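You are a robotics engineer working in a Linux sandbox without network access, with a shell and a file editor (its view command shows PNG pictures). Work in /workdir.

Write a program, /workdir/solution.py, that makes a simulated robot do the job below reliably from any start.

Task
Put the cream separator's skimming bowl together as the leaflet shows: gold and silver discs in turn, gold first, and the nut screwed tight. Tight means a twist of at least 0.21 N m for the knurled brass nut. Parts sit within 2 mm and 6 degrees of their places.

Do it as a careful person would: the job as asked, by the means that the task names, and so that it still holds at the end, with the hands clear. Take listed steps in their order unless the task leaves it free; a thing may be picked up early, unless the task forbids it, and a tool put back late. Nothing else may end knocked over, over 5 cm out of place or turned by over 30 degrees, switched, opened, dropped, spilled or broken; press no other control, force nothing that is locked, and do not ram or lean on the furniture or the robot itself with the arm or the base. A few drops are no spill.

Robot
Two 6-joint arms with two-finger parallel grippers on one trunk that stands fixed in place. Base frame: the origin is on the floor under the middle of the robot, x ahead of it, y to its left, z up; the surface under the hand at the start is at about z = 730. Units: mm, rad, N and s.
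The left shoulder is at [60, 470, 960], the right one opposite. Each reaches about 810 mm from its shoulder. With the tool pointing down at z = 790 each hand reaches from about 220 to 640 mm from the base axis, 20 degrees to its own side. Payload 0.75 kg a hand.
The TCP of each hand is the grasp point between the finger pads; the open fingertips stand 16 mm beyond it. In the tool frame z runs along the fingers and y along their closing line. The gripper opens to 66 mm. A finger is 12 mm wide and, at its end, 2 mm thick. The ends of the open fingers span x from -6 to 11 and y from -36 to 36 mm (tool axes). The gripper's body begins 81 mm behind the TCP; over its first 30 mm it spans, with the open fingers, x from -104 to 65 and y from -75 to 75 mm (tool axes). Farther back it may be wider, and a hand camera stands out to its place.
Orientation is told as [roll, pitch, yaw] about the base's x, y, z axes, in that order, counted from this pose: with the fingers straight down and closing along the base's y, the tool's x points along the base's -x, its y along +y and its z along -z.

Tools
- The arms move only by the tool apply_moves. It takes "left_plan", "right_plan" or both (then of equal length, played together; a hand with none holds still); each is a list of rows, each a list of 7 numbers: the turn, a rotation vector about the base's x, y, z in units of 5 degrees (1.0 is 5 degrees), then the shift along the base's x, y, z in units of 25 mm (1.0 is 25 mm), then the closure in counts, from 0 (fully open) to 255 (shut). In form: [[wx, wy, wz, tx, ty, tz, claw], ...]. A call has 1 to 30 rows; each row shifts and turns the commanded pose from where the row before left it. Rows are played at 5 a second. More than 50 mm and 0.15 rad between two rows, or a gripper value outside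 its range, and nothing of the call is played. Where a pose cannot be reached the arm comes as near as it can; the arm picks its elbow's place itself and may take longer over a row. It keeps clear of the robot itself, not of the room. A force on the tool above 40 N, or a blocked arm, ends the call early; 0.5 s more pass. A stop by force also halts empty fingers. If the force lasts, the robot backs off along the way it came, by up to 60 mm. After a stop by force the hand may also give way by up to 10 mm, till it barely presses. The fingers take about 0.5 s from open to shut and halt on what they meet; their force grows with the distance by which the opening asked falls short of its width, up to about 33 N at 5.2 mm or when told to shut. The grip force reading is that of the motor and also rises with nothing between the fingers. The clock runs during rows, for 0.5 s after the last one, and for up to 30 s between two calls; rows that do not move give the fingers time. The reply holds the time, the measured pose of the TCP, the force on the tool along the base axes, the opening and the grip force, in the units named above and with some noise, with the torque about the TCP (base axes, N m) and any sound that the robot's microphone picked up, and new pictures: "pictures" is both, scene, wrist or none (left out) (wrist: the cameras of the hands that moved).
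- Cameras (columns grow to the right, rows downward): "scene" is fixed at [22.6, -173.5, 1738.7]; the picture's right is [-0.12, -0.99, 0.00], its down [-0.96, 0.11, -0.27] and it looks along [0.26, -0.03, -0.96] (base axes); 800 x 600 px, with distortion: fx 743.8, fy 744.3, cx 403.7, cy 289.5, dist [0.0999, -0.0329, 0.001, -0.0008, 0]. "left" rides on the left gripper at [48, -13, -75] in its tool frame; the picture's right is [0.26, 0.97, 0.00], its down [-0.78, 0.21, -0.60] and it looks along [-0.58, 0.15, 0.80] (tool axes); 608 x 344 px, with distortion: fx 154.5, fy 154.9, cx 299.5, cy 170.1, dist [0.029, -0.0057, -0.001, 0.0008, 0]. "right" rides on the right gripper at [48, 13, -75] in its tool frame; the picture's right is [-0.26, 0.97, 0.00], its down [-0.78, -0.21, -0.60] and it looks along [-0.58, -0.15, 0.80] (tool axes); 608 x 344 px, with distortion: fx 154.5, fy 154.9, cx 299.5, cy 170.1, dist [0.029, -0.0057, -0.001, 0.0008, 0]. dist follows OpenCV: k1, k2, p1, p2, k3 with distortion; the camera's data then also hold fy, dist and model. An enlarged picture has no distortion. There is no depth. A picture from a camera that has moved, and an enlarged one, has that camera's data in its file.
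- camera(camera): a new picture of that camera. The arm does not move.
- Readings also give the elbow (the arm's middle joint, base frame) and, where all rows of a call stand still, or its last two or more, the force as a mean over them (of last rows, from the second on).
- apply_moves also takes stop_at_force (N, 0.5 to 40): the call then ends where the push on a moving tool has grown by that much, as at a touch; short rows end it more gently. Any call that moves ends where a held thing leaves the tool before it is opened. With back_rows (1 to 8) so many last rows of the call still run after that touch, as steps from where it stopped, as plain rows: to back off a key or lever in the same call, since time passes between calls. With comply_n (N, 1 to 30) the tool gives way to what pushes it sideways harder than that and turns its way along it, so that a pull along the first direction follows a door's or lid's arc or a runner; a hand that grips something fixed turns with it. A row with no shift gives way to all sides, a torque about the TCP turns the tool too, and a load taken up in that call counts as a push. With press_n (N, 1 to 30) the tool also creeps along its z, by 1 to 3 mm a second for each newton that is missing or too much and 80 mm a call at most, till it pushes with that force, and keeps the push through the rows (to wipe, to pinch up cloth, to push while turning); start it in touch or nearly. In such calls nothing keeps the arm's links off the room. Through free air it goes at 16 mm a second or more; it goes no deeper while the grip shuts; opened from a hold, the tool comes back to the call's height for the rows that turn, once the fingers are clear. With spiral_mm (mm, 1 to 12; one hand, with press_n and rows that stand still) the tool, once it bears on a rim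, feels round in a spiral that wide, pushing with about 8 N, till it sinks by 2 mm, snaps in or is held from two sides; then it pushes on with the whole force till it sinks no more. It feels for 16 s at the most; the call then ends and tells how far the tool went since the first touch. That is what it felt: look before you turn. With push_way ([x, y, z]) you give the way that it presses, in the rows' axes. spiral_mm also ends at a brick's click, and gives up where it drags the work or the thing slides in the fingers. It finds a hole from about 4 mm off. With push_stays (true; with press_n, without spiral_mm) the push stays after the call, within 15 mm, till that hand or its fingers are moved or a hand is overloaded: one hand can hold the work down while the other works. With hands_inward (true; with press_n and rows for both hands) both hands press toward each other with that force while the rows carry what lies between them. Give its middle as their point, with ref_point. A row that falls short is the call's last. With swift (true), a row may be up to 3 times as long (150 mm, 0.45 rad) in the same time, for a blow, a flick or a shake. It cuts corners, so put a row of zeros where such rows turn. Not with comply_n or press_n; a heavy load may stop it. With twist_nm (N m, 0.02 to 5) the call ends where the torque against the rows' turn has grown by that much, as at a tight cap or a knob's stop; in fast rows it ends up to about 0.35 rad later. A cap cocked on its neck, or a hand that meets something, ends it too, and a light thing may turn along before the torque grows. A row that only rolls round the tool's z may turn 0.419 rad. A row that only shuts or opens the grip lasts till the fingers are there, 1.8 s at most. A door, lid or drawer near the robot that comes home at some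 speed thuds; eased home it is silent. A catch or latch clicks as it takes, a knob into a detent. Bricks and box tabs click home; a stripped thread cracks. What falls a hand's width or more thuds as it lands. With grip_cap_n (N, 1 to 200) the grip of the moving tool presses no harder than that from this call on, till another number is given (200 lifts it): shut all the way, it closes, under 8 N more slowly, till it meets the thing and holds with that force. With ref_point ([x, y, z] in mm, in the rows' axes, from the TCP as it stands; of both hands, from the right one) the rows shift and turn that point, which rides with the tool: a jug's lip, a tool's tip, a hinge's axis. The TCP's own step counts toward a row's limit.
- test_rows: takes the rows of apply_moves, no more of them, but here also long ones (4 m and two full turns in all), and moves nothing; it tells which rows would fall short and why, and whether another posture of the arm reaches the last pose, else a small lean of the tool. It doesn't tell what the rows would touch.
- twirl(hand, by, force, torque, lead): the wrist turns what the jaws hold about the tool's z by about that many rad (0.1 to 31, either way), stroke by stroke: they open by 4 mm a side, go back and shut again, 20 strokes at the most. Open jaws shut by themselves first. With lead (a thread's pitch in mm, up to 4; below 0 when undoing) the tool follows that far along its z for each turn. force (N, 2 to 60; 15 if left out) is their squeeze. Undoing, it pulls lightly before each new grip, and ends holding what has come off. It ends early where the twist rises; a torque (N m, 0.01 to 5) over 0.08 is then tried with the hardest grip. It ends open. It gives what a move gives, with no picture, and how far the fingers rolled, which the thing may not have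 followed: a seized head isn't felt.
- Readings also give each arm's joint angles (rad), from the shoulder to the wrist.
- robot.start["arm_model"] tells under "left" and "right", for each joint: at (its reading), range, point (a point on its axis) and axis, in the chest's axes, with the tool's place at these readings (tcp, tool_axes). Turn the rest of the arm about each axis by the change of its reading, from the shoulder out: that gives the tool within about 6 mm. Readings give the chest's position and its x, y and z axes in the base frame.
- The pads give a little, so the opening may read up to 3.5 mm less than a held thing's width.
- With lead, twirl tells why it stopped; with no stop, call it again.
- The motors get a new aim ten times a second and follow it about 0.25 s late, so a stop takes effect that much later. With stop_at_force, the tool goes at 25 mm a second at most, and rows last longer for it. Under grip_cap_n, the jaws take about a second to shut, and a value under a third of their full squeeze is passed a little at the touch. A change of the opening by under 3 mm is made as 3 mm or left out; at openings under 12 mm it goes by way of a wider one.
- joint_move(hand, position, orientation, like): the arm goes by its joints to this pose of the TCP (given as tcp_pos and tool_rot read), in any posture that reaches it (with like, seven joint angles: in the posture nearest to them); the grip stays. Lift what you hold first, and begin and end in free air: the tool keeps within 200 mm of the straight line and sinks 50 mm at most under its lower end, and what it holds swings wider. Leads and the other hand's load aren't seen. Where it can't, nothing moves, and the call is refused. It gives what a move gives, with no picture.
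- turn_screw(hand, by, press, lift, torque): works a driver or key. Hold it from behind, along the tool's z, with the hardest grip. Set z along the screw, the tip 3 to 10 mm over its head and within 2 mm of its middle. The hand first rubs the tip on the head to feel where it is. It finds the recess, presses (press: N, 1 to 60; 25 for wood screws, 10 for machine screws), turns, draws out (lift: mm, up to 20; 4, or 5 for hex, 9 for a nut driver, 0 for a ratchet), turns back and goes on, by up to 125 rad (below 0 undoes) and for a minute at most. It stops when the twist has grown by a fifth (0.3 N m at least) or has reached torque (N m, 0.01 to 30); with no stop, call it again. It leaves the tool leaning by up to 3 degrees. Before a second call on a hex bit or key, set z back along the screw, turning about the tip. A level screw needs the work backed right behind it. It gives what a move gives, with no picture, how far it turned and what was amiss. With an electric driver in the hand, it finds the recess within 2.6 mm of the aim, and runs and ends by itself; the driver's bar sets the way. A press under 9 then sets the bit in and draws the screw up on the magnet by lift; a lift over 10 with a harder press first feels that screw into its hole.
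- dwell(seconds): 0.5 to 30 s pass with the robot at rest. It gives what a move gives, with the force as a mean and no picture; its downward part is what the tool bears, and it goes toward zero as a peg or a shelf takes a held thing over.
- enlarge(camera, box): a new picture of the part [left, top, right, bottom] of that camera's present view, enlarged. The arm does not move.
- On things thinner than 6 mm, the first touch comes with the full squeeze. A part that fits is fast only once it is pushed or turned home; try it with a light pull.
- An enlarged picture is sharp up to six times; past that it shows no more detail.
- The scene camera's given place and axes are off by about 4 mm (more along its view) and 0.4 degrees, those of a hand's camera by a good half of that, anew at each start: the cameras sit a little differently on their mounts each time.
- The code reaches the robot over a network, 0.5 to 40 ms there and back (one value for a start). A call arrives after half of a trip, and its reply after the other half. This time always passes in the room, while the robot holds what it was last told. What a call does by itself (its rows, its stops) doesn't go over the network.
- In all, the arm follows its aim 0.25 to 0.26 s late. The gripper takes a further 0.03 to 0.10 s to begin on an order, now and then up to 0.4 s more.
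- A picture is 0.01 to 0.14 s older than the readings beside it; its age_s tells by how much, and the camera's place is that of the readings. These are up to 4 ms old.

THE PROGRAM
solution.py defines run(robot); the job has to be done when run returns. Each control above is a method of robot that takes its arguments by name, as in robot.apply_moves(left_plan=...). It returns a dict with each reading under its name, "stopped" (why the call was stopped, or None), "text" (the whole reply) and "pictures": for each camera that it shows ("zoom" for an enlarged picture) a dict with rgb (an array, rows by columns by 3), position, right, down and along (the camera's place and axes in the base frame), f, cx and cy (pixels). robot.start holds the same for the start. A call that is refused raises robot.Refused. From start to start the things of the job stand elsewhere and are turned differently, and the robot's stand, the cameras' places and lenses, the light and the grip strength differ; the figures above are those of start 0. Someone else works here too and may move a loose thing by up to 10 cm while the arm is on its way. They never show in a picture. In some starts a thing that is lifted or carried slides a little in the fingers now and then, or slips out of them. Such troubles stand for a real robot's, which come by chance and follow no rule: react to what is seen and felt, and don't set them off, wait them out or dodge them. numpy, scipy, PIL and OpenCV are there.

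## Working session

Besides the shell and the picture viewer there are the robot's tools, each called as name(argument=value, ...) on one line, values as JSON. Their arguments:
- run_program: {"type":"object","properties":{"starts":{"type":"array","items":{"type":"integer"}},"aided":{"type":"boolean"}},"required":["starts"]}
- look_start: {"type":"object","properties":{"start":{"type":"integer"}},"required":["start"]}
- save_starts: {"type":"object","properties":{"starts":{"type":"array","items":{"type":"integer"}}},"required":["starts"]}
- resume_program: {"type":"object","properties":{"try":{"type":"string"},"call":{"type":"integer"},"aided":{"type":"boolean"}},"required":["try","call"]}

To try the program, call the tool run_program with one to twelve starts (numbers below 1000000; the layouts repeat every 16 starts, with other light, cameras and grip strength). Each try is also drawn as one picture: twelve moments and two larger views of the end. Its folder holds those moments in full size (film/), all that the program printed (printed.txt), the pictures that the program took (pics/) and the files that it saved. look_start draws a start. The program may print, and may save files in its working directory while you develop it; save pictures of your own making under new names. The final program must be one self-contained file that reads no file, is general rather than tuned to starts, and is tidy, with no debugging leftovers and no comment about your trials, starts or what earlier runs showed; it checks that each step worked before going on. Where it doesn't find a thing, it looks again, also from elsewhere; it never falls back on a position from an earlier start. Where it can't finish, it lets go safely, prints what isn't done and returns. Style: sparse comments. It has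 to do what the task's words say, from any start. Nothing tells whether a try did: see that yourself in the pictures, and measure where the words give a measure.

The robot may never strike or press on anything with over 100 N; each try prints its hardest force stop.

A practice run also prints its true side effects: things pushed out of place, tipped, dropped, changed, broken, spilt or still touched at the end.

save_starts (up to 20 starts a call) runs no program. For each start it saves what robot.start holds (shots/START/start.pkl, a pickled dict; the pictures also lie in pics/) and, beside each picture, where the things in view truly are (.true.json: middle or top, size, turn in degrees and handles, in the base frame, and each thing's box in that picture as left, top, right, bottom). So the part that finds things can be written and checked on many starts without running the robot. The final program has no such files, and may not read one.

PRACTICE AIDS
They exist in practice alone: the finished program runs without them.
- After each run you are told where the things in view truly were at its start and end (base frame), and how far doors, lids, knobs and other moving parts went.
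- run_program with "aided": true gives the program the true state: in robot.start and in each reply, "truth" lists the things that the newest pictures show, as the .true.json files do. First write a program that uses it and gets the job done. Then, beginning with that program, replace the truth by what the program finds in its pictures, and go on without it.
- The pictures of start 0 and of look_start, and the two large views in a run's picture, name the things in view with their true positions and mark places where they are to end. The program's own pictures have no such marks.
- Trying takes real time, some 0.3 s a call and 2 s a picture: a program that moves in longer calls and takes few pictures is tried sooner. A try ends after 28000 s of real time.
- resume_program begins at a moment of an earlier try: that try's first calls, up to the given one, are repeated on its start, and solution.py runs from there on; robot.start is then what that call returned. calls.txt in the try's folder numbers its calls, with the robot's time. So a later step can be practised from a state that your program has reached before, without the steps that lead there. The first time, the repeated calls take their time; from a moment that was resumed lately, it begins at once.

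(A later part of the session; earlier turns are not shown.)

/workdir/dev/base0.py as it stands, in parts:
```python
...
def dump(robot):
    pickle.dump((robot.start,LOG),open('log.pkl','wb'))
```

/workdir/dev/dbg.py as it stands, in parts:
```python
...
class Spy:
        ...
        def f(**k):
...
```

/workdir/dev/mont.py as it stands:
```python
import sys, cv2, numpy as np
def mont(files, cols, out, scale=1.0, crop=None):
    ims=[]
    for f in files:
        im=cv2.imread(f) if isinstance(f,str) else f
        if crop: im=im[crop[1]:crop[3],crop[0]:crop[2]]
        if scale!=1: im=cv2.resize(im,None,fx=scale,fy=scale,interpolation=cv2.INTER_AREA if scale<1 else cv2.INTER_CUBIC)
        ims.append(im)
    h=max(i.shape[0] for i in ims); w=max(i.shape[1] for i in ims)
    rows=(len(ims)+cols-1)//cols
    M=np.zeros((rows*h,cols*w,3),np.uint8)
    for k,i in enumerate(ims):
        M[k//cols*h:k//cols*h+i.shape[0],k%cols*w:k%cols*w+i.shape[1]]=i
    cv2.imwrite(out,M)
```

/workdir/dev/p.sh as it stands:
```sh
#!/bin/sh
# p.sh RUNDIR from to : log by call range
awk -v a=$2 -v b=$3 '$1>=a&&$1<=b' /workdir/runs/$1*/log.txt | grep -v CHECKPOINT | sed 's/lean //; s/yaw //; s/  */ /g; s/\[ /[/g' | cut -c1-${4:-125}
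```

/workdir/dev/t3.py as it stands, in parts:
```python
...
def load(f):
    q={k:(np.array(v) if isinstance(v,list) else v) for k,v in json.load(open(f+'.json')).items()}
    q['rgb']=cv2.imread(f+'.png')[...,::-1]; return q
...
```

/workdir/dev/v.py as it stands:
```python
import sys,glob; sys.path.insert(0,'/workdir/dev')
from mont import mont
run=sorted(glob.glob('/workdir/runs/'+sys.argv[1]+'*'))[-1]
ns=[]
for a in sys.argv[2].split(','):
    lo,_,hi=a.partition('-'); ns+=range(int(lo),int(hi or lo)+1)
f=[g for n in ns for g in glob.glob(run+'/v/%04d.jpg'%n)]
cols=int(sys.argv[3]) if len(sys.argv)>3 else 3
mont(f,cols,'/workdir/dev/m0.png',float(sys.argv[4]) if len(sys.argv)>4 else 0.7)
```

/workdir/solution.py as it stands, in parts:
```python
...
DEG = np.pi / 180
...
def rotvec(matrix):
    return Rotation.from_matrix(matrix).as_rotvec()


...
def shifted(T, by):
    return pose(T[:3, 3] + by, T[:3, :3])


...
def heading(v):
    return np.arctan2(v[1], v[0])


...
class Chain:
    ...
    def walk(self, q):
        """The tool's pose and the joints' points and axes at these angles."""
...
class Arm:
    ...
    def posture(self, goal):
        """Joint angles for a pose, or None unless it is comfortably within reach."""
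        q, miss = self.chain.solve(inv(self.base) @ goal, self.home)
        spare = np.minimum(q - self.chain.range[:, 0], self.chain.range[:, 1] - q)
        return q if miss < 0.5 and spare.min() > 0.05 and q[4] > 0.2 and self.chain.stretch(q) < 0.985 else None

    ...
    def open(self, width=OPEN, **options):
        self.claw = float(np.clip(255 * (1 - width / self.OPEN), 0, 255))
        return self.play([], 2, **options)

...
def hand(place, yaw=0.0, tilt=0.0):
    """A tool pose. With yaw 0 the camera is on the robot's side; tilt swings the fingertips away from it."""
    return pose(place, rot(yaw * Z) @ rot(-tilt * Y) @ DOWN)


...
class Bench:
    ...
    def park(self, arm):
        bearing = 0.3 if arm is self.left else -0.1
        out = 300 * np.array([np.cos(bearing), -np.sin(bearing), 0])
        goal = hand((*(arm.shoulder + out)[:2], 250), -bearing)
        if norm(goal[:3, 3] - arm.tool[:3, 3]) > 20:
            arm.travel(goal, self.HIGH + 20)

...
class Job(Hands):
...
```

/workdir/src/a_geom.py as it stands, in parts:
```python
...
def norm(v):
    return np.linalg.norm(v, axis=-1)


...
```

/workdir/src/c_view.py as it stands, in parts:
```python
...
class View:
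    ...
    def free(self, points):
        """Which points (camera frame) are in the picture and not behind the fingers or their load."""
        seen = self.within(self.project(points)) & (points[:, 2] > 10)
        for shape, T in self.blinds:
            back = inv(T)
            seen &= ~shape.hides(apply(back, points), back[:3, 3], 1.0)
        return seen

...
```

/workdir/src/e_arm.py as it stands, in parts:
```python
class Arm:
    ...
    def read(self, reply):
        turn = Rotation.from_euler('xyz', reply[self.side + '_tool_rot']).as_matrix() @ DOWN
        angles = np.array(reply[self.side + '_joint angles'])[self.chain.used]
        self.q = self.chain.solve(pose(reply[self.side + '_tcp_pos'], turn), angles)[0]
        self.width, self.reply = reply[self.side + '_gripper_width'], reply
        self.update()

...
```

```bash
cd /workdir; dev/p.sh 025_start5 70 109 150 | tail -32; sed -n '96,110p' runs/025_start5/calls.txt | cut -c1-160
```

```text
 71 162 HOVER foot [-0.5 -0.5 26.4] [0. -0.2] 90 [0.4 -0.2]
 72 164 INSIDE 6.54 foot [1.5 0.6 25.5] [0.2 -0.6] 90 [-2.9, -2.3, 13.6]
 74 166 v23 FOOT m 0.80 n 183 [-1.9 -1.5 97.9] [-0.4 3.2] -173 d [0.3 -0.1 -0.4]
 75 166 v24 HOLDER m 0.73 n 54 [0. -0.4 -0.3] [0. 0.1] 0 d [-0.4 -0.1 -0.3]
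 79 172 HOVER foot [1. 0.4 28.6] [0.1 -0. ] 90 [0. -0.4]
 80 173 INSIDE 2.64 foot [1.2 0.4 21.6] [0.2 -0.2] 90 [1.3, 0.9, -1.4]
 81 174 END 1.56 foot [1.1 0.1 15.6] [0.2 -0.1] 90 [-1.0, -0.1, 7.2]
 85 178 v25 HOLDER m 0.79 n 131 [-0.4 -0.3 -0.4] [0.2 0.7] 0 d [-0.4 -0.3 -0.4]
 85 178 v26 FOOT m 0.90 n 281 [-0.8 -0.2 14.8] [0.4 -0.3] -0 d [-0.9 0.2 0.8]
 85 178 SEATED foot 14.00 0.90 [-0.8 -0.2 14.8] [0.4 -0.3] -0
 85 178 STEP ring
 87 182 v27 RING m 0.76 n 144 [-63.5 -167.3 9.9] [-0.2 0.2] 15 d [-0.4 -1.8 -1.1]
 89 186 v28 RING m 0.79 n 101 [-63.7 -165.7 10.2] [0.3 0.2] 72 d [-0.2 1.6 0.3]
 91 188 v29 RING m 0.79 n 93 [-63.4 -166. 10.5] [0.2 0. ] 72 d [0.3 -0.3 0.3]
 93 191 AT ring [-1. -3. -0.4]
 94 193 GRIP ring 3.60 13.60
 97 196 v30 RING m 0.81 n 63 [-92.7 -157.5 42.1] [-5.7 -21.5] -107 d [-1. 0.4 -0.4]
 97 196 HELD [3.5 -30.9 19.6] [-8.6 -1. ] -179 [2.7 -1.6 30.9]
 99 199 v31 RING m 0.84 n 62 [-14. 20.5 122.1] [-11.9 -6.6] -151 d [0. 0.1 -0. ]
 100 199 v32 FOOT m 0.69 n 232 [-0.9 0.5 0.3] [0.2 -0.1] -0 d [-0. 0.6 0.3]
 104 207 HOVER ring [-1.4 0.6 43.7] [0.4 0.4] 29 [-0.9 0.5]
 105 208 INSIDE -0.47 ring [-1.4 0.4 40.5] [0.3 0.5] 29 [0.3, 0.5, 1.2]
 105 208 END -0.47 ring [-1.4 0.4 40.5] [0.3 0.5] 29 [0.3, 0.5, 1.2]
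 109 212 v33 HOLDER m 0.83 n 132 [-0.3 -0.2 -0.1] [0.3 0.6] 0 d [-0.3 -0.2 -0.1]
 109 212 v34 RING m 0.48 n 80 [-0.4 -0.8 33.2] [0.6 0. ] -0 d [0.5 -1.2 2.2]
 109 212 SEATED ring 31.00 0.48 [-0.4 -0.8 33.2] [0.6 0. ] -0
 109 212 v35 RING m 0.51 n 144 [1.4 -2.3 32.4] [0.9 -6. ] 0 d [-0.7 0.2 1.4]
 109 212 NOTE not seated ring 0.48 [-0.4 -0.8 33.2] [0.6 0. ] -0 [1.4 -2.3 32.4] lean [0.9 -6. ] yaw 0
 109 212 NOTE Trouble the ring does not sit right
96 195.5 s apply_moves
97 195.5 s enlarge
98 199.4 s apply_moves
99 199.4 s enlarge
100 199.5 s enlarge
101 201.5 s apply_moves
102 203.7 s apply_moves
103 205.4 s apply_moves
104 207.0 s apply_moves
105 208.1 s apply_moves
106 209.3 s apply_moves
107 210.4 s apply_moves
108 211.8 s apply_moves
109 211.8 s enlarge
110 213.5 s apply_moves
```

```bash
cd /workdir; python3 dev/v.py 025_start5 26,29,31,32,34,35 3 0.75; ls runs/025_start5/ runs/025_start5/film
```

```text
runs/025_start5/:
calls.txt
ck
film
film.png
log.txt
pics
printed.txt
solution.py
v
views.pkl

runs/025_start5/film:
00_0s.png
01_32s.png
02_63s.png
03_126s.png
04_164s.png
05_210s.png
06_270s.png
07_337s.png
08_428s.png
09_594s.png
10_738s.png
11_889s.png
```

View /workdir/dev/m0.png

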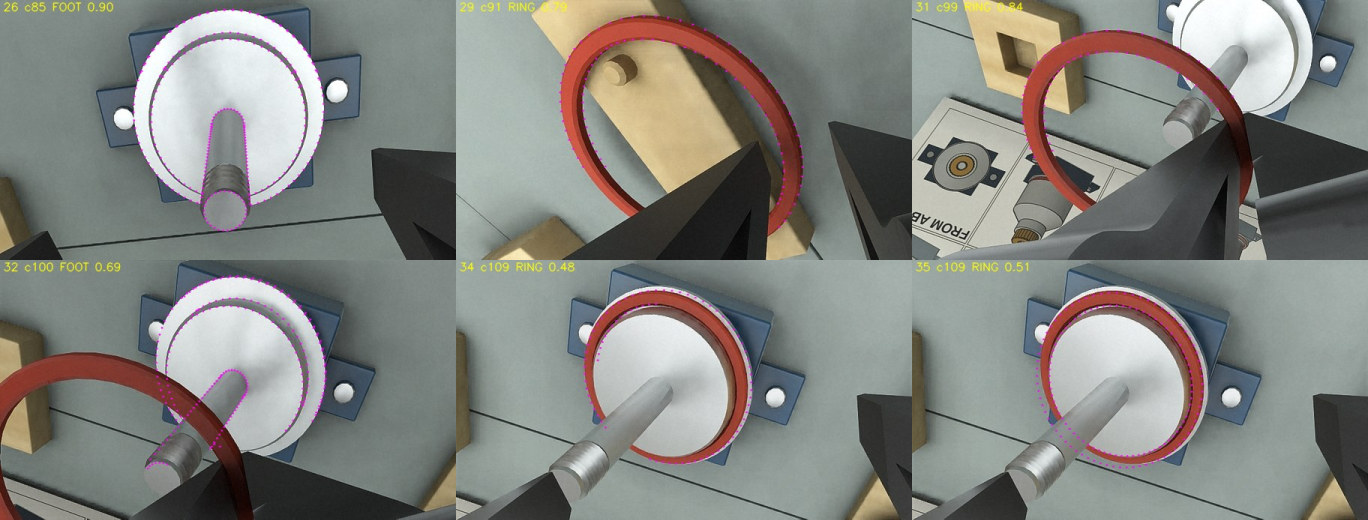

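```bash
cd /workdir; dev/p.sh 025_start3 392 424 200 | tail -22; echo; grep -n "STEP hood" runs/025_start4/log.txt; awk '/STEP hood/{p=1} p' runs/025_start4/log.txt | sed 's/lean //; s/yaw //; s/  */ /g; s/\[ /[/g' | cut -c1-130 | sed -n 5,16p
```

```text
 394 622 v121 DISC m 0.86 n 150 [-136. 152.1 23.6] [0.4 -0.5] 60 d [-0.4 -0.4 -0. ]
 396 624 v122 DISC m 0.84 n 133 [-136. 152. 23.6] [0.4 -0.4] 60 d [-0. -0.1 -0. ]
 398 626 AT silver disc [-2.7 0.1 -2.7]
 399 628 GRIP silver disc 53.30 19.20
 402 630 v123 DISC m 0.85 n 115 [-136.7 149.1 49.4] [-0. 0.1] -120 d [0.3 0.4 0.1]
 402 630 HELD [1.8 -0.1 10.6] [0.1 -0.9] -180 [-0.4 -2.2 27.4]
 404 634 v124 DISC m 0.81 n 115 [2.4 0.4 127.3] [-0.2 0.9] -135 d [-0.1 -0. 0. ]
 405 634 v125 RING+TUBE+DISC m 0.56 n 366 [-0.2 0.1 0.7] [-0.1 0.1] -0 d [0. -0. 0.7]
 409 640 HOVER silver disc [0.3 0.4 83. ] [-0. -0.8] 46 [-0.2 0.1]
 410 642 INSIDE 0.50 silver disc [-0.5 -0.3 74.5] [-0.1 -0.7] 46 [0.1, -0.9, 1.7]
 411 643 END 2.00 silver disc [-0.3 0.4 68.2] [0.1 -0.8] 46 [-0.2, 0.1, 9.3]
 415 646 v126 HOLDER m 0.86 n 111 [0.1 -0. -0.2] [0.2 0.4] 0 d [0.1 -0. -0.2]
 415 646 v127 DISC m 0.73 n 124 [-0.1 0.4 63.3] [0.2 -0.7] -0 d [0. 0.3 1.1]
 415 646 SEATED silver disc 62.20 0.73 [-0.1 0.4 63.3] [0.2 -0.7] -0
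 415 646 STEP gold disc 5
 417 651 v128 DISC m 0.78 n 130 [-144.5 327.1 24.2] [0.4 -0.3] 75 d [-3.1 -2.8 1.9]
 419 654 v129 DISC m 0.78 n 135 [-144.7 326.8 24.5] [0.2 -0.1] 75 d [-0.3 -0.3 0.3]
 420 655 TEXT apply_moves ["right hand out of reach, approached as far as the arm can: row 1 (row 1: the arm would meet the robot's body; short by 3.0 mm and 0.0 rad)"]
 421 655 v130 DISC m 0.76 n 135 [-144.5 326.9 24.5] [0.2 -0.1] 75 d [0.2 0.1 0. ]
 422 656 TEXT apply_moves ["right hand out of reach, approached as far as the arm can: row 1 (row 1: the arm would meet the robot's body; short by 10.0 mm and 0.017 rad)"]
 423 656 TEXT apply_moves ["right hand out of reach, approached as far as the arm can: row 1 (row 1: the arm would meet the robot's body; short by 9.0 mm and 0.017 rad)"]
 423 656 NOTE Trouble the right arm does not follow

258: 401  597 STEP hood
 409 608 AT hood [-0.1 0. 0.7]
 410 609 GRIP hood 34.90 33.20
 413 612 v133 HOOD m 0.81 n 159 [-136.8 -284.9 89.5] [-0.4 -1.7] -179 d [0.4 0.2 -0.1]
 413 612 HELD [2. -0.6 72. ] [0.4 -0.5] -180 [0.4 -0.3 29. ]
 415 617 v134 HOOD m 0.18 n 160 [2.5 -10. 172.8] [-3. 3.8] -136 d [-2.2 -1. -0.2]
 415 617 v135 HOOD m 0.70 n 160 [5.4 -8.5 171.5] [-16.7 16.9] -136 d [-0.4 -0.4 0.5]
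 416 617 v136 TUBE+DISC+CONE m 0.00 n 0 [-0.2 0.2 0. ] [0. 0.] -0 d [0. 0. 0.]
 420 624 HOVER hood [3.5 7.9 73.8] [-2. -3.5] 50 [-0.2 0.2]
 421 626 INSIDE 21.59 hood [6.6 9.7 73.6] [-1.8 -4.7] 51 [-8.9, -1.1, 30.7]
 423 629 v137 HOOD m 0.22 n 158 [2.2 -17.2 163.8] [11.8 -11.5] -136 d [0.2 0.9 0.7]
 423 629 v138 HOOD m 0.68 n 139 [1.4 -18.5 163.8] [39.7 -40. ] -137 d [-0.7 -0.5 1.2]
 424 629 v139 TUBE+DISC+CONE m 0.08 n 622 [1.1 -2. -0.2] [0.1 0.1] 0 d [1.2 -2.2 -0.2]
```

```bash
cd /workdir; cat > dev/x5.py <<'EOF'


def rows_to(arm, goals):
    before, rows = arm.chain.walk(arm.aim)[0], []
    for T in goals:
        rows.append([*(rotvec(T[:3,:3]@before[:3,:3].T)/(5*DEG)), *((T[:3,3]-before[:3,3])/25), 0.0]); before=T
    return np.array(rows).tolist()
def run(robot):
    b=Job(robot); b.park(b.left); b.park(b.right); a=b.right
    first=True
    for tilt,z in ((25,765),(0,745),(25,800)):
      for y in (-500,-300,-200,-100,0,80,160):
        xs=np.arange(380,150,-15.)
        G=[hand((x,y,z),heading(np.array([x,y,0])-a.chain.shoulder),tilt*DEG) for x in xs]
        ok=[a.posture(a.base@T) is not None for T in G]
        G=[T for T,o in zip(G,ok) if o]; xs=xs[ok]
        if not G: continue
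        r=robot.test_rows(right_plan=rows_to(a,G))
        if first and 'body' in r['text']: print({k:v for k,v in r.items() if k!='text'}); print(r['text'][:900]); first=False
        import re
        print(tilt,z,y,xs[0],xs[-1],r['text'][:150].replace('\n',' '))
EOF
cat src/[a-z]_*.py dev/x5.py > solution.py; python3 -m py_compile solution.py
```

```text
(no output)
```

run_program(starts=[3], aided=true)

```text
start 3: the program ran to its end; ended at 8 s after 16 calls; force stops 0; side effects: none; picture: runs/026_start3/film.png
truly, at the start (base frame, mm): bowl foot with spindle middle [404.0, -425.0, 779.0], turned -156.0 degrees; red sealing ring middle [362.0, -268.0, 744.0], turned -114.0 degrees; feed tube middle [558.0, -488.0, 757.0], turned -34.0 degrees; gold cone disc middle [354.0, 83.0, 760.0], turned -88.0 degrees; silver cone disc middle [271.0, -8.0, 760.0], turned -88.0 degrees; gold cone disc middle [264.0, 166.0, 760.0], turned -88.0 degrees; silver cone disc middle [441.0, 87.0, 760.0], turned -88.0 degrees; gold cone disc middle [358.0, -4.0, 760.0], turned -88.0 degrees; silver cone disc middle [351.0, 170.0, 760.0], turned -88.0 degrees; gold cone disc middle [445.0, 0.0, 760.0], turned -88.0 degrees; silver cone disc middle [268.0, 79.0, 760.0], turned -88.0 degrees; gold cone disc middle [438.0, 173.0, 760.0], turned -88.0 degrees; white top cone middle [320.0, -156.0, 743.0], turned 132.0 degrees; bowl hood middle [244.0, -302.0, 763.0], turned -99.0 degrees; knurled brass nut middle [469.0, -558.0, 737.0], turned -174.0 degrees; pegged draining board middle [354.0, 83.0, 750.0], turned -88.0 degrees
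truly, at the end (base frame, mm): bowl foot with spindle middle [404.0, -425.0, 779.0], turned -156.0 degrees; red sealing ring middle [362.0, -268.0, 744.0], turned -114.0 degrees; feed tube middle [558.0, -488.0, 757.0], turned -34.0 degrees; gold cone disc middle [354.0, 83.0, 760.0], turned -88.0 degrees; silver cone disc middle [271.0, -8.0, 760.0], turned -88.0 degrees; gold cone disc middle [264.0, 166.0, 760.0], turned -88.0 degrees; silver cone disc middle [441.0, 87.0, 760.0], turned -88.0 degrees; gold cone disc middle [358.0, -4.0, 760.0], turned -88.0 degrees; silver cone disc middle [351.0, 170.0, 760.0], turned -88.0 degrees; gold cone disc middle [445.0, 0.0, 760.0], turned -88.0 degrees; silver cone disc middle [268.0, 79.0, 760.0], turned -88.0 degrees; gold cone disc middle [438.0, 173.0, 760.0], turned -88.0 degrees; white top cone middle [320.0, -156.0, 743.0], turned 132.0 degrees; bowl hood middle [244.0, -302.0, 763.0], turned -99.0 degrees; knurled brass nut middle [469.0, -558.0, 737.0], turned -174.0 degrees; short end board middle [405.0, 395.0, 769.0], turned -90.0 degrees
97.0]}, {'name': 'knurled brass nut', 'centre': [469.0, -558.0, 737.0], 'size': [30.0, 30.0, 14.0], 'yaw': -174.0, 'tilt': 0, 'foot_top_z': [730.0, 744.0]}, {'name': 'short end board', 'centre': [405.0, 395.0, 769.0], 'size': [10.0, 65.0, 62.0], 'yaw': -90.0, 'tilt': 0, 'foot_top_z': [738.0, 800.0]}], 'pictures': {}}
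right hand would fall short: row 9, 10, 11, 12, 13, 14, 15, 16 (row 9: the arm would meet the robot's body; short by 4.0 mm and 0.0 rad; no clear posture reaches the last pose from here)
25 765 0 380.0 155.0 right hand would fall short: row 9, 10, 11, 12, 13, 14, 15, 16 (row 9: the arm would meet the robot's body; short by 4.0 mm and 0.0 rad; no clear post
25 765 80 380.0 155.0 right hand would fall short: row 10, 11, 12, 13, 14, 15, 16 (row 10: the arm would meet the robot's body; short by 18.0 mm and 0.035 rad; no clear pos
25 765 160 290.0 155.0 right hand would fall short: row 4, 5, 6, 7, 8, 9, 10 (row 4: the arm would meet the robot's body; short by 17.0 mm and 0.017 rad; no clear posture re
0 745 -500 380.0 245.0 every row is in reach
0 745 -300 380.0 155.0 right hand would fall short: row 11, 12, 13, 14, 15, 16 (row 11: the arm would meet the robot's body; short by 11.0 mm and 0.035 rad; no clear posture
0 745 -200 380.0 155.0 right hand would fall short: row 11, 12, 13, 14, 15, 16 (row 11: the arm would meet the robot's body; short by 18.0 mm and 0.052 rad; no clear posture
0 745 -100 380.0 155.0 right hand would fall short: row 10, 11, 12, 13, 14, 15, 16 (row 10: the arm would meet the robot's body; short by 6.0 mm and 0.017 rad; no clear post
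0 745 0 380.0 155.0 right hand would fall short: row 10, 11, 12, 13, 14, 15, 16 (row 10: the arm would meet the robot's body; short by 7.0 mm and 0.017 rad; no clear post
0 745 80 260.0 155.0 right hand would fall short: row 2, 3, 4, 5, 6, 7, 8 (row 2: the arm would meet the robot's body; short by 7.0 mm and 0.017 rad; no clear posture reac
25 800 -100 380.0 260.0 every row is in reach
25 800 0 380.0 155.0 right hand would fall short: row 11, 12, 13, 14, 15, 16 (row 11: the arm would meet the robot's body; short by 15.0 mm and 0.035 rad; no clear posture
25 800 80 380.0 155.0 right hand would fall short: row 11, 12, 13, 14, 15, 16 (row 11: the arm would meet the robot's body; short by 14.0 mm and 0.017 rad; no clear posture
25 800 160 305.0 155.0 right hand would fall short: row 6, 7, 8, 9, 10, 11 (row 6: the arm would meet the robot's body; short by 13.0 mm and 0.017 rad; no clear posture reac
```

```bash
cd /workdir; cat > dev/x5.py <<'EOF'


def rows_to(arm, goals):
    before, rows = arm.chain.walk(arm.aim)[0], []
    for T in goals:
        rows.append([*(rotvec(T[:3,:3]@before[:3,:3].T)/(5*DEG)), *((T[:3,3]-before[:3,3])/25), 0.0]); before=T
    return np.array(rows).tolist()
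def run(robot):
    import re,pickle
    b=Job(robot); b.park(b.left); b.park(b.right); out=[]; rng=np.random.default_rng(0)
    while len(out)<170:
        a=b.right if rng.random()<0.7 else b.left
        y=rng.uniform(-420,170)*(1 if a is b.right else -1); z=rng.choice([742,765,790,830,880]); tilt=rng.uniform(-20,38)*DEG
        yaw=heading(np.array([260,y,0])-a.chain.shoulder)+rng.uniform(-100,100)*DEG
        xs=np.arange(330,120,-8.)
        G=[hand((x,y,z),yaw,tilt) for x in xs]
        ok=np.array([a.posture(a.base@T) is not None for T in G])
        if ok.sum()<16: continue
        G=[T for T,o in zip(G,ok) if o]; xs=xs[ok]
        r=robot.test_rows(**{a.side+'_plan':rows_to(a,[shifted(G[0],100*Z)]+G)})
        out.append((a.side,G,r['text']))
    pickle.dump(out,open('body.pkl','wb'))
EOF
cat src/[a-z]_*.py dev/x5.py > solution.py; python3 -m py_compile solution.py
```

```text
(no output)
```

run_program(starts=[3], aided=true)

```text
start 3: the program ran to its end; ended at 24 s after 172 calls; force stops 0; side effects: none; picture: runs/027_start3/film.png
truly, at the start (base frame, mm): bowl foot with spindle middle [404.0, -425.0, 779.0], turned -156.0 degrees; red sealing ring middle [362.0, -268.0, 744.0], turned -114.0 degrees; feed tube middle [558.0, -488.0, 757.0], turned -34.0 degrees; gold cone disc middle [354.0, 83.0, 760.0], turned -88.0 degrees; silver cone disc middle [271.0, -8.0, 760.0], turned -88.0 degrees; gold cone disc middle [264.0, 166.0, 760.0], turned -88.0 degrees; silver cone disc middle [441.0, 87.0, 760.0], turned -88.0 degrees; gold cone disc middle [358.0, -4.0, 760.0], turned -88.0 degrees; silver cone disc middle [351.0, 170.0, 760.0], turned -88.0 degrees; gold cone disc middle [445.0, 0.0, 760.0], turned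 -88.0 degrees; silver cone disc middle [268.0, 79.0, 760.0], turned -88.0 degrees; gold cone disc middle [438.0, 173.0, 760.0], turned -88.0 degrees; white top cone middle [320.0, -156.0, 743.0], turned 132.0 degrees; bowl hood middle [244.0, -302.0, 763.0], turned -99.0 degrees; knurled brass nut middle [469.0, -558.0, 737.0], turned -174.0 degrees; pegged draining board middle [354.0, 83.0, 750.0], turned -88.0 degrees
truly, at the end (base frame, mm): bowl foot with spindle middle [404.0, -425.0, 779.0], turned -156.0 degrees; red sealing ring middle [362.0, -268.0, 744.0], turned -114.0 degrees; feed tube middle [558.0, -488.0, 757.0], turned -34.0 degrees; gold cone disc middle [354.0, 83.0, 760.0], turned -88.0 degrees; silver cone disc middle [271.0, -8.0, 760.0], turned -88.0 degrees; gold cone disc middle [264.0, 166.0, 760.0], turned -88.0 degrees; silver cone disc middle [441.0, 87.0, 760.0], turned -88.0 degrees; gold cone disc middle [358.0, -4.0, 760.0], turned -88.0 degrees; silver cone disc middle [351.0, 170.0, 760.0], turned -88.0 degrees; gold cone disc middle [445.0, 0.0, 760.0], turned -88.0 degrees; silver cone disc middle [268.0, 79.0, 760.0], turned -88.0 degrees; gold cone disc middle [438.0, 173.0, 760.0], turned -88.0 degrees; white top cone middle [320.0, -156.0, 743.0], turned 132.0 degrees; bowl hood middle [244.0, -302.0, 763.0], turned -99.0 degrees; knurled brass nut middle [469.0, -558.0, 737.0], turned -174.0 degrees; short end board middle [405.0, 395.0, 769.0], turned -90.0 degrees
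```

```bash
cd /workdir; cat > dev/body.py <<'EOF'
import pickle,re,numpy as np
from scipy.optimize import least_squares
out=pickle.load(open('runs/027_start3/body.pkl','rb'))
B=[];free=[]
for side,G,t in out:
    m=re.search(r"row (\d+): the arm would meet the robot's body; short by ([\d.]+) mm",t)
    if m and int(m[1])>2:
        k=int(m[1])-2; T=G[k].copy(); T[0,3]+=min(8,float(m[2])*0.8); B.append(T)
    elif 'every row' in t: free.append(G[-1])
    else: print(side,G[0][:3,3].round(),t[:130])
B=np.array(B); free=np.array(free); print(len(B),len(free))
def gap(p,T,mode):
    x0,z0,y0,r,a,b,cx=p
    s=np.linspace(0,1,12)[:,None]; P=np.array([cx,0,a])*(1-s)+np.array([cx,0,b])*s
    W=np.einsum('nij,kj->nki',T[:,:3,:3],P)+T[:,None,:3,3]
    if mode==0: d=np.stack([W[...,0]-x0,np.abs(W[...,1])-y0,W[...,2]-z0],-1)
    else: d=np.stack([np.hypot(W[...,0]-y0,W[...,1])-x0+y0,W[...,2]-z0],-1)
    return (np.linalg.norm(np.maximum(d,0),axis=-1)+np.minimum(d.max(-1),0)).min(1)-r
for mode,p0 in ((0,[180,800,350,70,0,-150,0]),(0,[150,760,300,100,-50,-150,0]),(1,[180,800,-400,70,0,-150,0])):
    r=least_squares(lambda p:np.r_[gap(p,B,mode),np.minimum(gap(p,free,mode),0)],p0,loss='soft_l1',f_scale=3)
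    print(mode,r.x.round(),np.percentile(r.fun[:len(B)],[0,5,25,50,75,95,100]).round(1))
for z in (742,765,790,830,880):
    s=B[B[:,2,3]==z]; print(z,len(s),np.percentile(s[:,0,3],[0,25,50,75,100]).round() if len(s) else '', (free[:,2,3]==z).sum())
EOF
python3 dev/body.py | tail -20
```

```text
right [282.  76. 830.] right hand would fall short: row 1, 11, 12, 13, 14, 15, 16, 17, 18, 19, 20, 21, 22 (row 1: the arm is stretched; short by 9.0 mm a
left [ 298. -100.  830.] left hand would fall short: row 1, 13, 14, 15, 16, 17, 18, 19, 20, 21, 22, 23, 24 (row 1: the arm is stretched; short by 12.0 mm a
right [314.   8. 830.] right hand would fall short: row 1, 15, 16, 17, 18, 19, 20, 21, 22, 23, 24, 25, 26 (row 1: the arm is stretched; short by 8.0 mm a
right [314.  73. 830.] right hand would fall short: row 1, 16, 17, 18, 19, 20, 21, 22, 23, 24, 25, 26 (row 1: the arm is stretched; short by 12.0 mm and 
right [290. 119. 830.] right hand would fall short: row 1, 15, 16, 17, 18, 19, 20, 21, 22, 23 (row 1: the arm is stretched; short by 5.0 mm and 0.0 rad; 
left [258. -70. 790.] left hand would fall short: row 1, 5, 6, 7, 8, 9, 10, 11, 12, 13, 14, 15, 16, 17, 18, 19 (row 1: the arm is stretched; short by 7.
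right [242.  80. 830.] right hand would fall short: row 1, 6, 7, 8, 9, 10, 11, 12, 13, 14, 15, 16, 17 (row 1: the arm is stretched; short by 15.0 mm and 
right [290. 165. 830.] right hand would fall short: row 1, 13, 14, 15, 16, 17, 18, 19, 20, 21, 22, 23 (row 1: the arm is stretched; short by 5.0 mm and 0
right [330.  77. 880.] right hand would fall short: row 1 (row 1: the arm is stretched; short by 13.0 mm and 0.035 rad; another posture of the arm reache
right [274. 150. 742.] right hand would fall short: row 2, 3, 4, 5, 6, 7, 8, 9, 10, 11, 12, 13, 14, 15, 16, 17, 18, 19, 20, 21 (row 2: the arm would meet
127 32
0 [112. 807. 434. 131. -68. -80.  -4.] [-36.  -21.3  -5.4   0.1   4.4  12.5  19.8]
0 [112. 807. 464. 131. -68. -80.  -4.] [-36.  -21.3  -5.4   0.1   4.4  12.5  19.8]
1 [ 2.81000e+02  9.16000e+02 -2.14192e+06 -5.00000e+01 -3.80000e+01
 -1.60000e+02 -3.00000e+00] [-28.8 -18.3  -4.6   0.4   2.5  16.3  51.6]
742 26 [213. 234. 254. 263. 280.] 0
765 30 [192. 224. 242. 257. 277.] 0
790 36 [194. 217. 230. 237. 274.] 0
830 33 [192. 202. 210. 215. 242.] 0
880 2 [143. 152. 160. 169. 178.] 32
```

```bash
cd /workdir; cat > dev/body2.py <<'EOF'
import io,contextlib
with contextlib.redirect_stdout(io.StringIO()): exec(open('dev/body.py').read().split('def gap')[0])
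BODY = np.array([(0, 60, -97, 26), (0, -60, -97, 26), (0, 25, -105, 36), (0, -25, -105, 36), (50, 13, -88, 30),
                     (50, -13, -88, 30), (-55, 0, -115, 36), (-92, 0, -115, 50), (0, 0, -160, 48), (0, 0, -220, 48)], float)
FINGERS = np.array([(3.5, 1, 12, 4), (3, 4, 2, 8), (2, 8, -12, 11), (3, 14, -42, 20), (3, 18, -68, 20)], float)+[0,33,0,0]
ALL=np.vstack([BODY,FINGERS,FINGERS*[1,-1,1,1]])
def gap(x0,z0,balls,T):
    W=np.einsum('nij,kj->nki',T[:,:3,:3],balls[:,:3])+T[:,None,:3,3]
    d=np.stack([W[...,0]-x0,W[...,2]-z0],-1)
    return (np.linalg.norm(np.maximum(d,0),axis=-1)+np.minimum(d.max(-1),0)-balls[:,3]).min(1)
def rep(f,p0):
    r=least_squares(lambda p:np.r_[f(p,B),np.minimum(f(p,free),0)],p0,loss='soft_l1',f_scale=3)
    print(r.x.round(),np.percentile(r.fun[:len(B)],[0,5,25,50,75,95,100]).round(1),r.fun[len(B):].min().round(1)); return r
r=rep(lambda p,T:gap(p[0],p[1],ALL,T)-p[2],[160,830,10])
for i in np.argsort(r.fun[:len(B)])[[0,1,2,3,-4,-3,-2,-1]]: print(B[i][:3,3].round(),r.fun[i].round(), B[i][0,:3].round(2))
EOF
python3 dev/body2.py
```

```text
[199. 831. -20.] [-28.4 -19.1  -3.5   0.4   3.    7.2  54.1] 0.0
[ 263. -134.  765.] -28.0 [-0.78  0.4   0.49]
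[271. 234. 742.] -27.0 [-0.84 -0.22  0.5 ]
[ 277. -244.  765.] -22.0 [-0.75 -0.37  0.56]
[ 263. -127.  742.] -21.0 [-0.87 -0.4   0.3 ]
[ 232. -416.  830.] 16.0 [-0.59 -0.77  0.24]
[ 242. -412.  830.] 24.0 [-0.71 -0.63  0.32]
[143. 369. 880.] 53.0 [-0.06  1.    0.  ]
[ 178. -377.  880.] 54.0 [ 0.15 -0.99  0.04]
```

```bash
cd /workdir; cat >> dev/body2.py <<'EOF'
print()
B=B[np.abs(B[:,1,3])<350]
nocam=np.delete(ALL,[4,5],0)
r=rep(lambda p,T:gap(p[0],p[1],nocam,T)-p[2],[160,830,10])
def three(p):
    b=np.array(p[2:]).reshape(-1,4); return np.vstack([b,b*[1,-1,1,1]])
r=rep(lambda p,T:gap(p[0],p[1],three(p),T),[200,830,0,35,0,10, 0,45,-95,30, -70,0,-115,40])
r=rep(lambda p,T:gap(200,p[1],three(p),T),[200,830,0,35,0,10, 0,45,-95,30])
print(gap(200,830,np.array([(0,35,0,10),(0,-35,0,10),(0,40,-90,35),(0,-40,-90,35),(-70,0,-115,45)],float),B).round().astype(int).tolist())
EOF
python3 dev/body2.py | tail -5
```

```text
[159. 814.  20.] [-28.9  -9.5  -2.7  -0.1   3.6  27.4  35. ] 0.0
[ 185.  830.    1.   37.  -13.   13.    5.   15.  -82.   45.  -42.  -20.
 -110.   35.] [-16.4  -8.2  -1.9   0.1   1.7   6.    8.5] 0.0
[200. 844.   1.  37. -12.  -3.   4.  16. -86.  28.] [-16.5  -7.6  -2.2   0.2   2.1   8.6  28.5] 0.0
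[-21, -22, -12, -28, -10, -10, -10, -11, -10, -22, -19, -8, -20, -10, -21, -15, -14, -10, -18, -18, 6, -10, -21, -15, -10, 7, -15, 5, -18, 0, -15, -10, -3, -21, -10, -8, -21, -12, -11, -23, 10, -10, -10, -10, 1, -5, -9, -21, -18, -6, -23, -10, -12, -11, -10, -10, -21, -29, -21, -14, -4, -10, -6, -24, 3, -11, -17, -11, 3, -6, 13, -10, -10, -10, 1, -6, -8, -22, -4, -11, -10, -17, -10, -20, -15, 4, -2, -14, -10, -10, -2, -24, -6, -12, -22, 8, -10, -20, -10, -10, -10, 3, -13, -17, -10, -25, -3, -10, 4, -4, -16, -20, -13, -10, -12, -11]
```

```bash
cd /workdir
python3 - <<'EOF'
import json,glob,collections
m=collections.defaultdict(list)
for s in range(16):
    f=glob.glob(f'shots/{s}/pics/*scene*.true.json')[0]; T=json.load(open(f)); T=T if isinstance(T,list) else T.get('things')
    for t in T:
        c=t.get('centre') or t.get('middle'); n=t['name'].split()[-1]
        m[n].append((round(c[0]),round(c[1]),s))
for n in ('spindle','ring','tube','disc','cone','hood','nut'): print(n,sorted(m[n])[:4],sorted(m[n])[-2:], 'y',min(v[1] for v in m[n]),max(v[1] for v in m[n]))
EOF
dev/p.sh 025_start9 44 100 170 | grep -v -e "  v[0-9]" | head -30
```

```text
spindle [(239, -201, 0), (278, -148, 2), (287, -113, 8), (295, -344, 15)] [(493, -324, 14), (553, -266, 10)] y -425 -113
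ring [(287, -273, 11), (288, -257, 7), (308, -314, 6), (319, -308, 8)] [(404, -343, 15), (409, -286, 10)] y -375 -257
tube [(254, -97, 7), (276, -435, 11), (284, -525, 8), (303, -413, 12)] [(570, -428, 10), (593, -541, 5)] y -541 -97
disc [(255, 166, 7), (258, 0, 6), (259, 87, 6), (260, 169, 12)] [(552, 75, 10), (563, 161, 10)] y -124 197
cone [(249, -304, 2), (272, -168, 4), (275, -384, 0), (281, -335, 5)] [(399, -406, 6), (400, -410, 11)] y -446 -116
hood [(244, -302, 3), (271, -446, 4), (296, -534, 9), (303, -504, 7)] [(585, -493, 6), (591, -523, 11)] y -541 -302
nut [(244, -537, 2), (249, -357, 9), (250, -491, 13), (253, -515, 12)] [(527, -514, 14), (584, -417, 7)] y -600 -357
 44 86 v13 HOLDER m 0.84 n 227 [0. 0.8 0.6] [0.3 -0.6] 0 d [0. 0.8 0.6]
 50 114 SCOUT left 3 gold [-119 302 22 0] 0.97; silv [-122 215 23 0] 0.94; gold [-35 210 23 0] 0.94; gold [-40 123 24 0] 0.92; silv [-32 298 23 0] 0.90; silv [-126 127 24
 51 127 STEP foot
 53 130 v14 FOOT m 0.82 n 283 [51.9 -119.8 8.4] [-0.1 0. ] 30 d [1.8 -0.9 0.9]
 55 133 v15 FOOT m 0.85 n 280 [52.1 -119.6 8.4] [-0. -0.1] 30 d [0.2 0.1 -0. ]
 57 135 v16 FOOT m 0.79 n 276 [51.9 -119.5 8.3] [-0. 0.1] 30 d [-0.1 0.1 -0.1]
 59 138 AT foot [-0.2 0.3 0.6]
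 60 139 GRIP foot 10.80 33.00
 63 142 v17 FOOT m 0.83 n 192 [48.6 -120.9 84.5] [-0.2 0.8] -150 d [-0.2 -0.2 0.4]
 63 142 HELD [2.8 -0.5 58.1] [0.4 -0.4] -180 [-2.8 -1.3 25.2]
 64 144 STOP apply_moves stopped in row 7 (right hand): the held thing left the tool; the commanded pose is now the measured one
 64 144 TEXT apply_moves ['heard: thud', 'stopped in row 7 (right hand): the held thing left the tool; the commanded pose is now the measured one']
 64 144 NOTE Slipped the foot slips out of the fingers [43.6 -101. 175.3] [-0.1 -0.1] 31
 70 150 v18 FOOT m 0.11 n 271 [33.7 -106.9 175.2] [-0.1 -0.1] 31 d [-9.9 -5.9 -0. ]
 77 168 SCOUT right 3 foot [-85 -138 4 27] 0.75;
 79 178 v19 FOOT m 0.80 n 286 [-82.2 -138.3 4.2] [-24.8 12. ] 43 d [3.2 0.1 0.5]
 81 180 v20 FOOT m 0.83 n 280 [-82.2 -138.2 4.2] [-24.8 12.1] 43 d [0. 0.1 0. ]
 83 182 v21 FOOT m 0.68 n 275 [-82.4 -138.1 4.2] [-24.8 12. ] 43 d [-0.2 0.1 -0. ]
 85 185 AT foot [0.1 -0.4 -0.8]
 86 186 GRIP foot 10.50 32.30
 89 189 v22 FOOT m 0.21 n 184 [-71.6 -118.7 75.6] [-22.8 10. ] -136 d [1.2 2.2 -0.4]
 89 189 v23 FOOT m 0.50 n 129 [-73.8 -126.8 56.4] [-9.2 -5.2] -133 d [-0.1 -0.2 0.2]
 89 189 HELD [-19.8 -0.4 72.1] [0.7 -22.8] -180 [-0.2 -2.6 29.2]
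 93 199 v24 FOOT m 0.32 n 143 [-50.1 36.4 226. ] [-1.4 2.6] 15 d [-0.5 -2.8 0.1]
 93 199 NOTE Trouble a pose is out of reach of the right arm [-49.6 39.2 225.8] [0. 0.] 15
 95 201 TROUBLE a pose is out of reach of the right arm
```

```bash
cd /workdir; python3 dev/v.py 025_start9 19,21,22,23,24,17 3 0.7; grep -n -A14 "NOTE Slipped" runs/025_start10/log.txt | grep -v "  v[0-9]" | cut -c1-170 | head -8;  grep -B14 -A3 "NOTE NoWay" runs/025_start10/log.txt | sed 's/lean //; s/yaw //; s/  */ /g; s/\[ /[/g' | cut -c1-130
```

```text
69: 120  215 NOTE Slipped the feed tube slips out of the fingers [  59.3 -272.8  115.9] lean [-0.5  0.6] yaw -30
71- 129  226 SCOUT right 1 feed [  59 -271    1    0] 0.84;
75- 137  236 AT feed tube [ 0.2 -0.4  0.1]
76- 138  237 GRIP feed tube 18.90 23.50
78- 141  240 HELD [ 2.6  0.1 43.4] lean [-0.3 -0.5] yaw -180 [-4.1 -0.5 23.4]
81- 148  250 HOVER feed tube [ -1.2  -0.7 114.8] lean [0.5 0.5] yaw 30 [-0.  -0.6]
82- 149  252 INSIDE 1.12 feed tube [ -0.1  -0.4 108.1] lean [0.5 0.4] yaw 30 [0.3, -0.9, 0.5]
83- 150  255 END 0.98 feed tube [-0.2 -0.1 40. ] lean [0.5 0.4] yaw 30 [-2.0, -1.0, 2.0]
 296 443 v91 DISC m 0.86 n 116 [-128.2 261.3 53. ] [0.7 0.1] 135 d [0. -0. 0.]
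 297 443 v92 PEG m 0.00 n 0 [-125.4 260.5 -1.3] [0. -0.] -0 d [0. 0. 0.]
 301 448 HOVER gold disc [-124.2 259.7 28.9] [-0.4 0.1] -45 [-125.4 260.5]
 302 450 INSIDE 0.53 gold disc [-125.9 260.6 22.2] [-0.2 0.6] -44 [-0.7, 1.3, 3.5]
 302 450 END 0.53 gold disc [-125.9 260.6 22.2] [-0.2 0.6] -44 [-0.7, 1.3, 3.5]
 307 457 v93 PEG m 0.71 n 149 [-51.4 162. -0.5] [0.1 -0.3] -0 d [-0.3 -0.1 -0.5]
 309 460 v94 DISC m 0.97 n 144 [58.8 323.2 22.8] [-0.1 -0.8] -30 d [-0.1 0.2 -0.2]
 311 463 v95 DISC m 0.92 n 131 [58.2 323.1 22.9] [-0. -0.6] -30 d [-0.6 -0.2 0.1]
 313 464 v96 DISC m 0.83 n 138 [58.2 323. 22.9] [0.1 -0.3] -30 d [-0. -0.1 0. ]
 315 467 AT gold disc [-0.5 -0.2 0.3]
 316 468 GRIP gold disc 54.30 23.70
 319 471 v97 DISC m 0.50 n 126 [57.9 322.6 46.1] [-6.3 -11.1] 150 d [0.3 -0.4 0.6]
 319 471 v98 DISC m 0.90 n 116 [58.7 322.1 45.9] [-9.9 -16.2] 150 d [-0.2 -0.1 0.6]
 319 471 HELD [3.5 0.2 13.4] [0.4 1.5] -180 [-1.4 0.9 21.6]
 319 471 NOTE NoWay the left hand finds no way there [57.8 323.1 44.7] [-4.5 -6.9] -30
 328 484 TROUBLE a pose is out of reach of the left arm
```

View /workdir/dev/m0.png

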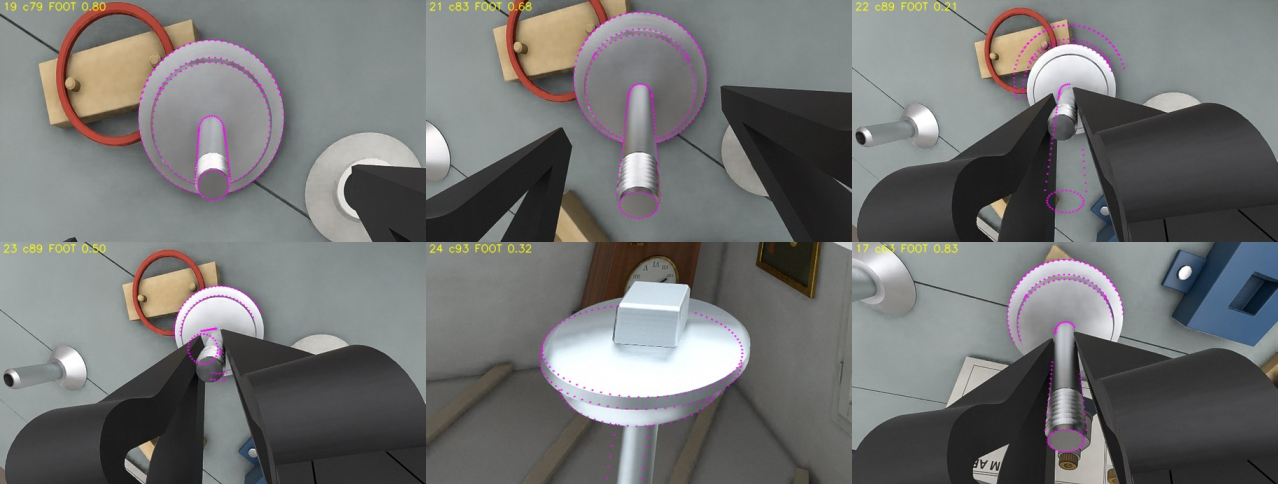

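```bash
cd /workdir
python3 - <<'EOF'
import re,glob,numpy as np,collections
S=collections.defaultdict(list); M=collections.defaultdict(list)
num=lambda s:np.array(s.split(),float)
for d in sorted(glob.glob('runs/02[45]*')):
    place=None;n=0
    for l in open(d+'/log.txt'):
        m=re.search(r'HOVER ([a-z ]+) \[([^\]]+)\].*\[([^\]]+)\]$',l)
        if m: place=num(m[3]); n+=1
        m=re.search(r'END \S+ ([a-z ]+) \[([^\]]+)\]',l)
        if m and place is not None:
            k=m[1].split()[-1]+('R' if np.hypot(*place)>30 else ''); S[k].append(np.r_[num(m[2])[:2]-place,n]); n=0
for k,v in S.items(): v=np.array(v); print(k,len(v),'mean',v.mean(0).round(2),'sd',v.std(0).round(2))
EOF
for s in 2 3 10; do echo == $s; grep -E "PEG m|(END|INSIDE).*\[ *-?[0-9.]+ +[0-9]{2,3}\.|SCOUT right 1 (gold|silv)" runs/025_start$s/log.txt | grep -v -e "n 0 " -e END | sed 's/lean //; s/yaw //; s/  */ /g; s/\[ /[/g' | cut -c1-110; done; cat dev/lib.py | head -40
```

```text
foot 5 mean [0.12 0.06 1.4 ] sd [0.5  0.52 0.49]
ring 5 mean [-0.24 -0.2   1.  ] sd [0.54 0.3  0.  ]
tube 4 mean [-0.6  -0.12  1.  ] sd [0.34 0.38 0.  ]
disc 30 mean [0.12 0.08 1.  ] sd [0.37 0.46 0.  ]
discR 9 mean [-0.18  0.03  1.11] sd [0.68 0.75 0.31]
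cone 2 mean [-0.05  0.5   1.  ] sd [0.05 0.4  0.  ]
hood 2 mean [-0.05  0.05  2.  ] sd [0.65 0.75 1.  ]
nut 1 mean [-0.4 -0.1  1. ] sd [0. 0. 0.]
== 2
 277 430 v90 PEG m 0.77 n 148 [-45.9 133.9 -1.1] [-0.1 -0. ] -0 d [0. 0.8 -1.1]
 297 454 INSIDE 0.33 gold disc [-46.3 134.6 22.2] [-0.5 -0.1] -60 [-2.9, 3.8, 1.2]
 302 461 v97 PEG m 0.82 n 148 [-121.1 231.3 -1.7] [-0.5 -0.4] 0 d [0.4 0. -1.7]
 322 486 INSIDE 0.60 gold disc [-121.2 231.4 21.9] [-0.2 0.3] -60 [-1.4, 2.3, 4.8]
 327 492 v104 PEG m 0.86 n 147 [-132.2 144.7 -1.3] [-0.7 -0.3] 0 d [0.2 -0.4 -1.3]
 347 518 INSIDE 3.21 silver disc [-130.8 143.3 24.9] [-0.6 0.3] -60 [-1.7, 1.7, 6.0]
 381 566 SCOUT right 1 silv [-133 144 26 19] 0.83;
== 3
 258 445 v81 PEG m 0.69 n 149 [-48.6 156.7 -0.8] [-0.4 -0.4] 0 d [-1.7 -0.2 -0.8]
 278 470 INSIDE 3.00 silver disc [-48.2 156.1 25.2] [-0.9 -0.1] -60 [0.3, -0.9, 2.8]
 283 476 v88 PEG m 0.71 n 147 [-135.8 153.8 -0.8] [-0.4 -0.3] 0 d [-2.1 -0.5 -0.8]
 303 501 INSIDE 1.10 silver disc [-136.5 154.2 23.3] [-0.2 0.4] -60 [0.1, 0.9, 6.0]
 308 508 v95 PEG m 0.72 n 147 [-139.8 241.3 -1.2] [-0.4 -0.1] -0 d [-2.7 -2.3 -1.2]
 328 534 INSIDE 4.31 gold disc [-140.3 241.8 26.1] [-0. -0.1] -60 [-4.4, 6.9, 14.4]
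 336 542 INSIDE 0.95 gold disc [-140.1 240.7 22.8] [-0.3 0.2] -60 [0.7, -1.5, 7.4]
== 10
 257 395 v79 PEG m 0.74 n 148 [-137.7 174.5 -1. ] [0.1 -0.4] 0 d [-0.6 -0.2 -1. ]
 277 420 INSIDE 0.39 gold disc [-138. 174.8 22.3] [-0.3 0.6] -60 [-1.6, 2.2, 2.3]
 282 427 v86 PEG m 0.74 n 149 [-125.4 260.5 -1.3] [-0. -0.5] 0 d [-0.4 -0.5 -1.3]
 302 450 INSIDE 0.53 gold disc [-125.9 260.6 22.2] [-0.2 0.6] -44 [-0.7, 1.3, 3.5]
 307 457 v93 PEG m 0.71 n 149 [-51.4 162. -0.5] [0.1 -0.3] -0 d [-0.3 -0.1 -0.5]
import glob, pickle, sys, time
sys.path.insert(0,'/workdir/dev')
exec(compile(''.join(open(_f).read() for _f in sorted(glob.glob('/workdir/src/[a-y]_*.py'))),'src','exec'))
from mont import mont
np.set_printoptions(precision=2,suppress=True,linewidth=170)
def campose(q): 
    R=np.array([q['right'],q['down'],q['along']]).T; u,_,v=np.linalg.svd(R); return pose(q['position'],u@v)
def toolpose(r,h): return pose(r[h+'_tcp_pos'],Rotation.from_euler('xyz',r[h+'_tool_rot']).as_matrix()@DOWN)
def oldview(l):
    q,r,h=l[3],l[4],l[1]
    C=campose(q); T=toolpose(r,h); E=inv(C)@T; w=r[h+'_gripper_width']
    v=View(q,C,[(FINGER,E@pose((0,s*w/2,0),np.diag([1,s,1.]))) for s in (1,-1)])
    v.cam,v.tool,v.q,v.width=C,T,np.array(r[h+'_joint angles']),w
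    return v
def draw(v,group,M,im=None,col=(255,0,255),text=None):
    if im is None: im=np.ascontiguousarray(v.rgb[...,::-1].astype('u1'))
    p,_=v.outline(group,M)
    for u in v.project(apply(M,p)): cv2.circle(im,tuple(np.int32(u*16)),13,col,-1,cv2.LINE_AA,4)
    if text: cv2.putText(im,text,(4,14),0,0.5,(0,255,255),1,cv2.LINE_AA)
    return im
def pics(run):
    st,L=pickle.load(open(f'/workdir/runs/{run}/log.pkl','rb'))
    return st,L,[l for l in L if l[0]=='pic']
def views(run,tag=None):
    run=sorted(glob.glob('/workdir/runs/'+run+'*'))[-1]
    V,tr,keep=pickle.load(open(run+'/views.pkl','rb')); F=sorted(glob.glob(run+'/pics/*_zoom.png'),key=lambda f:int(f.split('/')[-1].split('_')[0])); out=[]
    assert len(F)>=len(V) or 1
    for d,f in zip(V,F):
        if tag is None or d['tag']==tag:
            v=View(dict(rgb=cv2.imread(f)[...,::-1],f=d['f'],cx=d['centre'][0],cy=d['centre'][1]),d['camera'],[(s,inv(d['eye'])@T) for s,T in jaws(FINGER,d['width'])])
            v.d=d; out.append(v)
    return out,tr
def loadck(run,call):
    class Up(pickle.Unpickler):
        def persistent_load(s,k): return None if k in('robot','none','rgb') else globals()[k]
    return Up(open(sorted(glob.glob('/workdir/runs/%s*/ck/%d.pkl'%(run,call)))[-1],'rb')).load()[0]
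```

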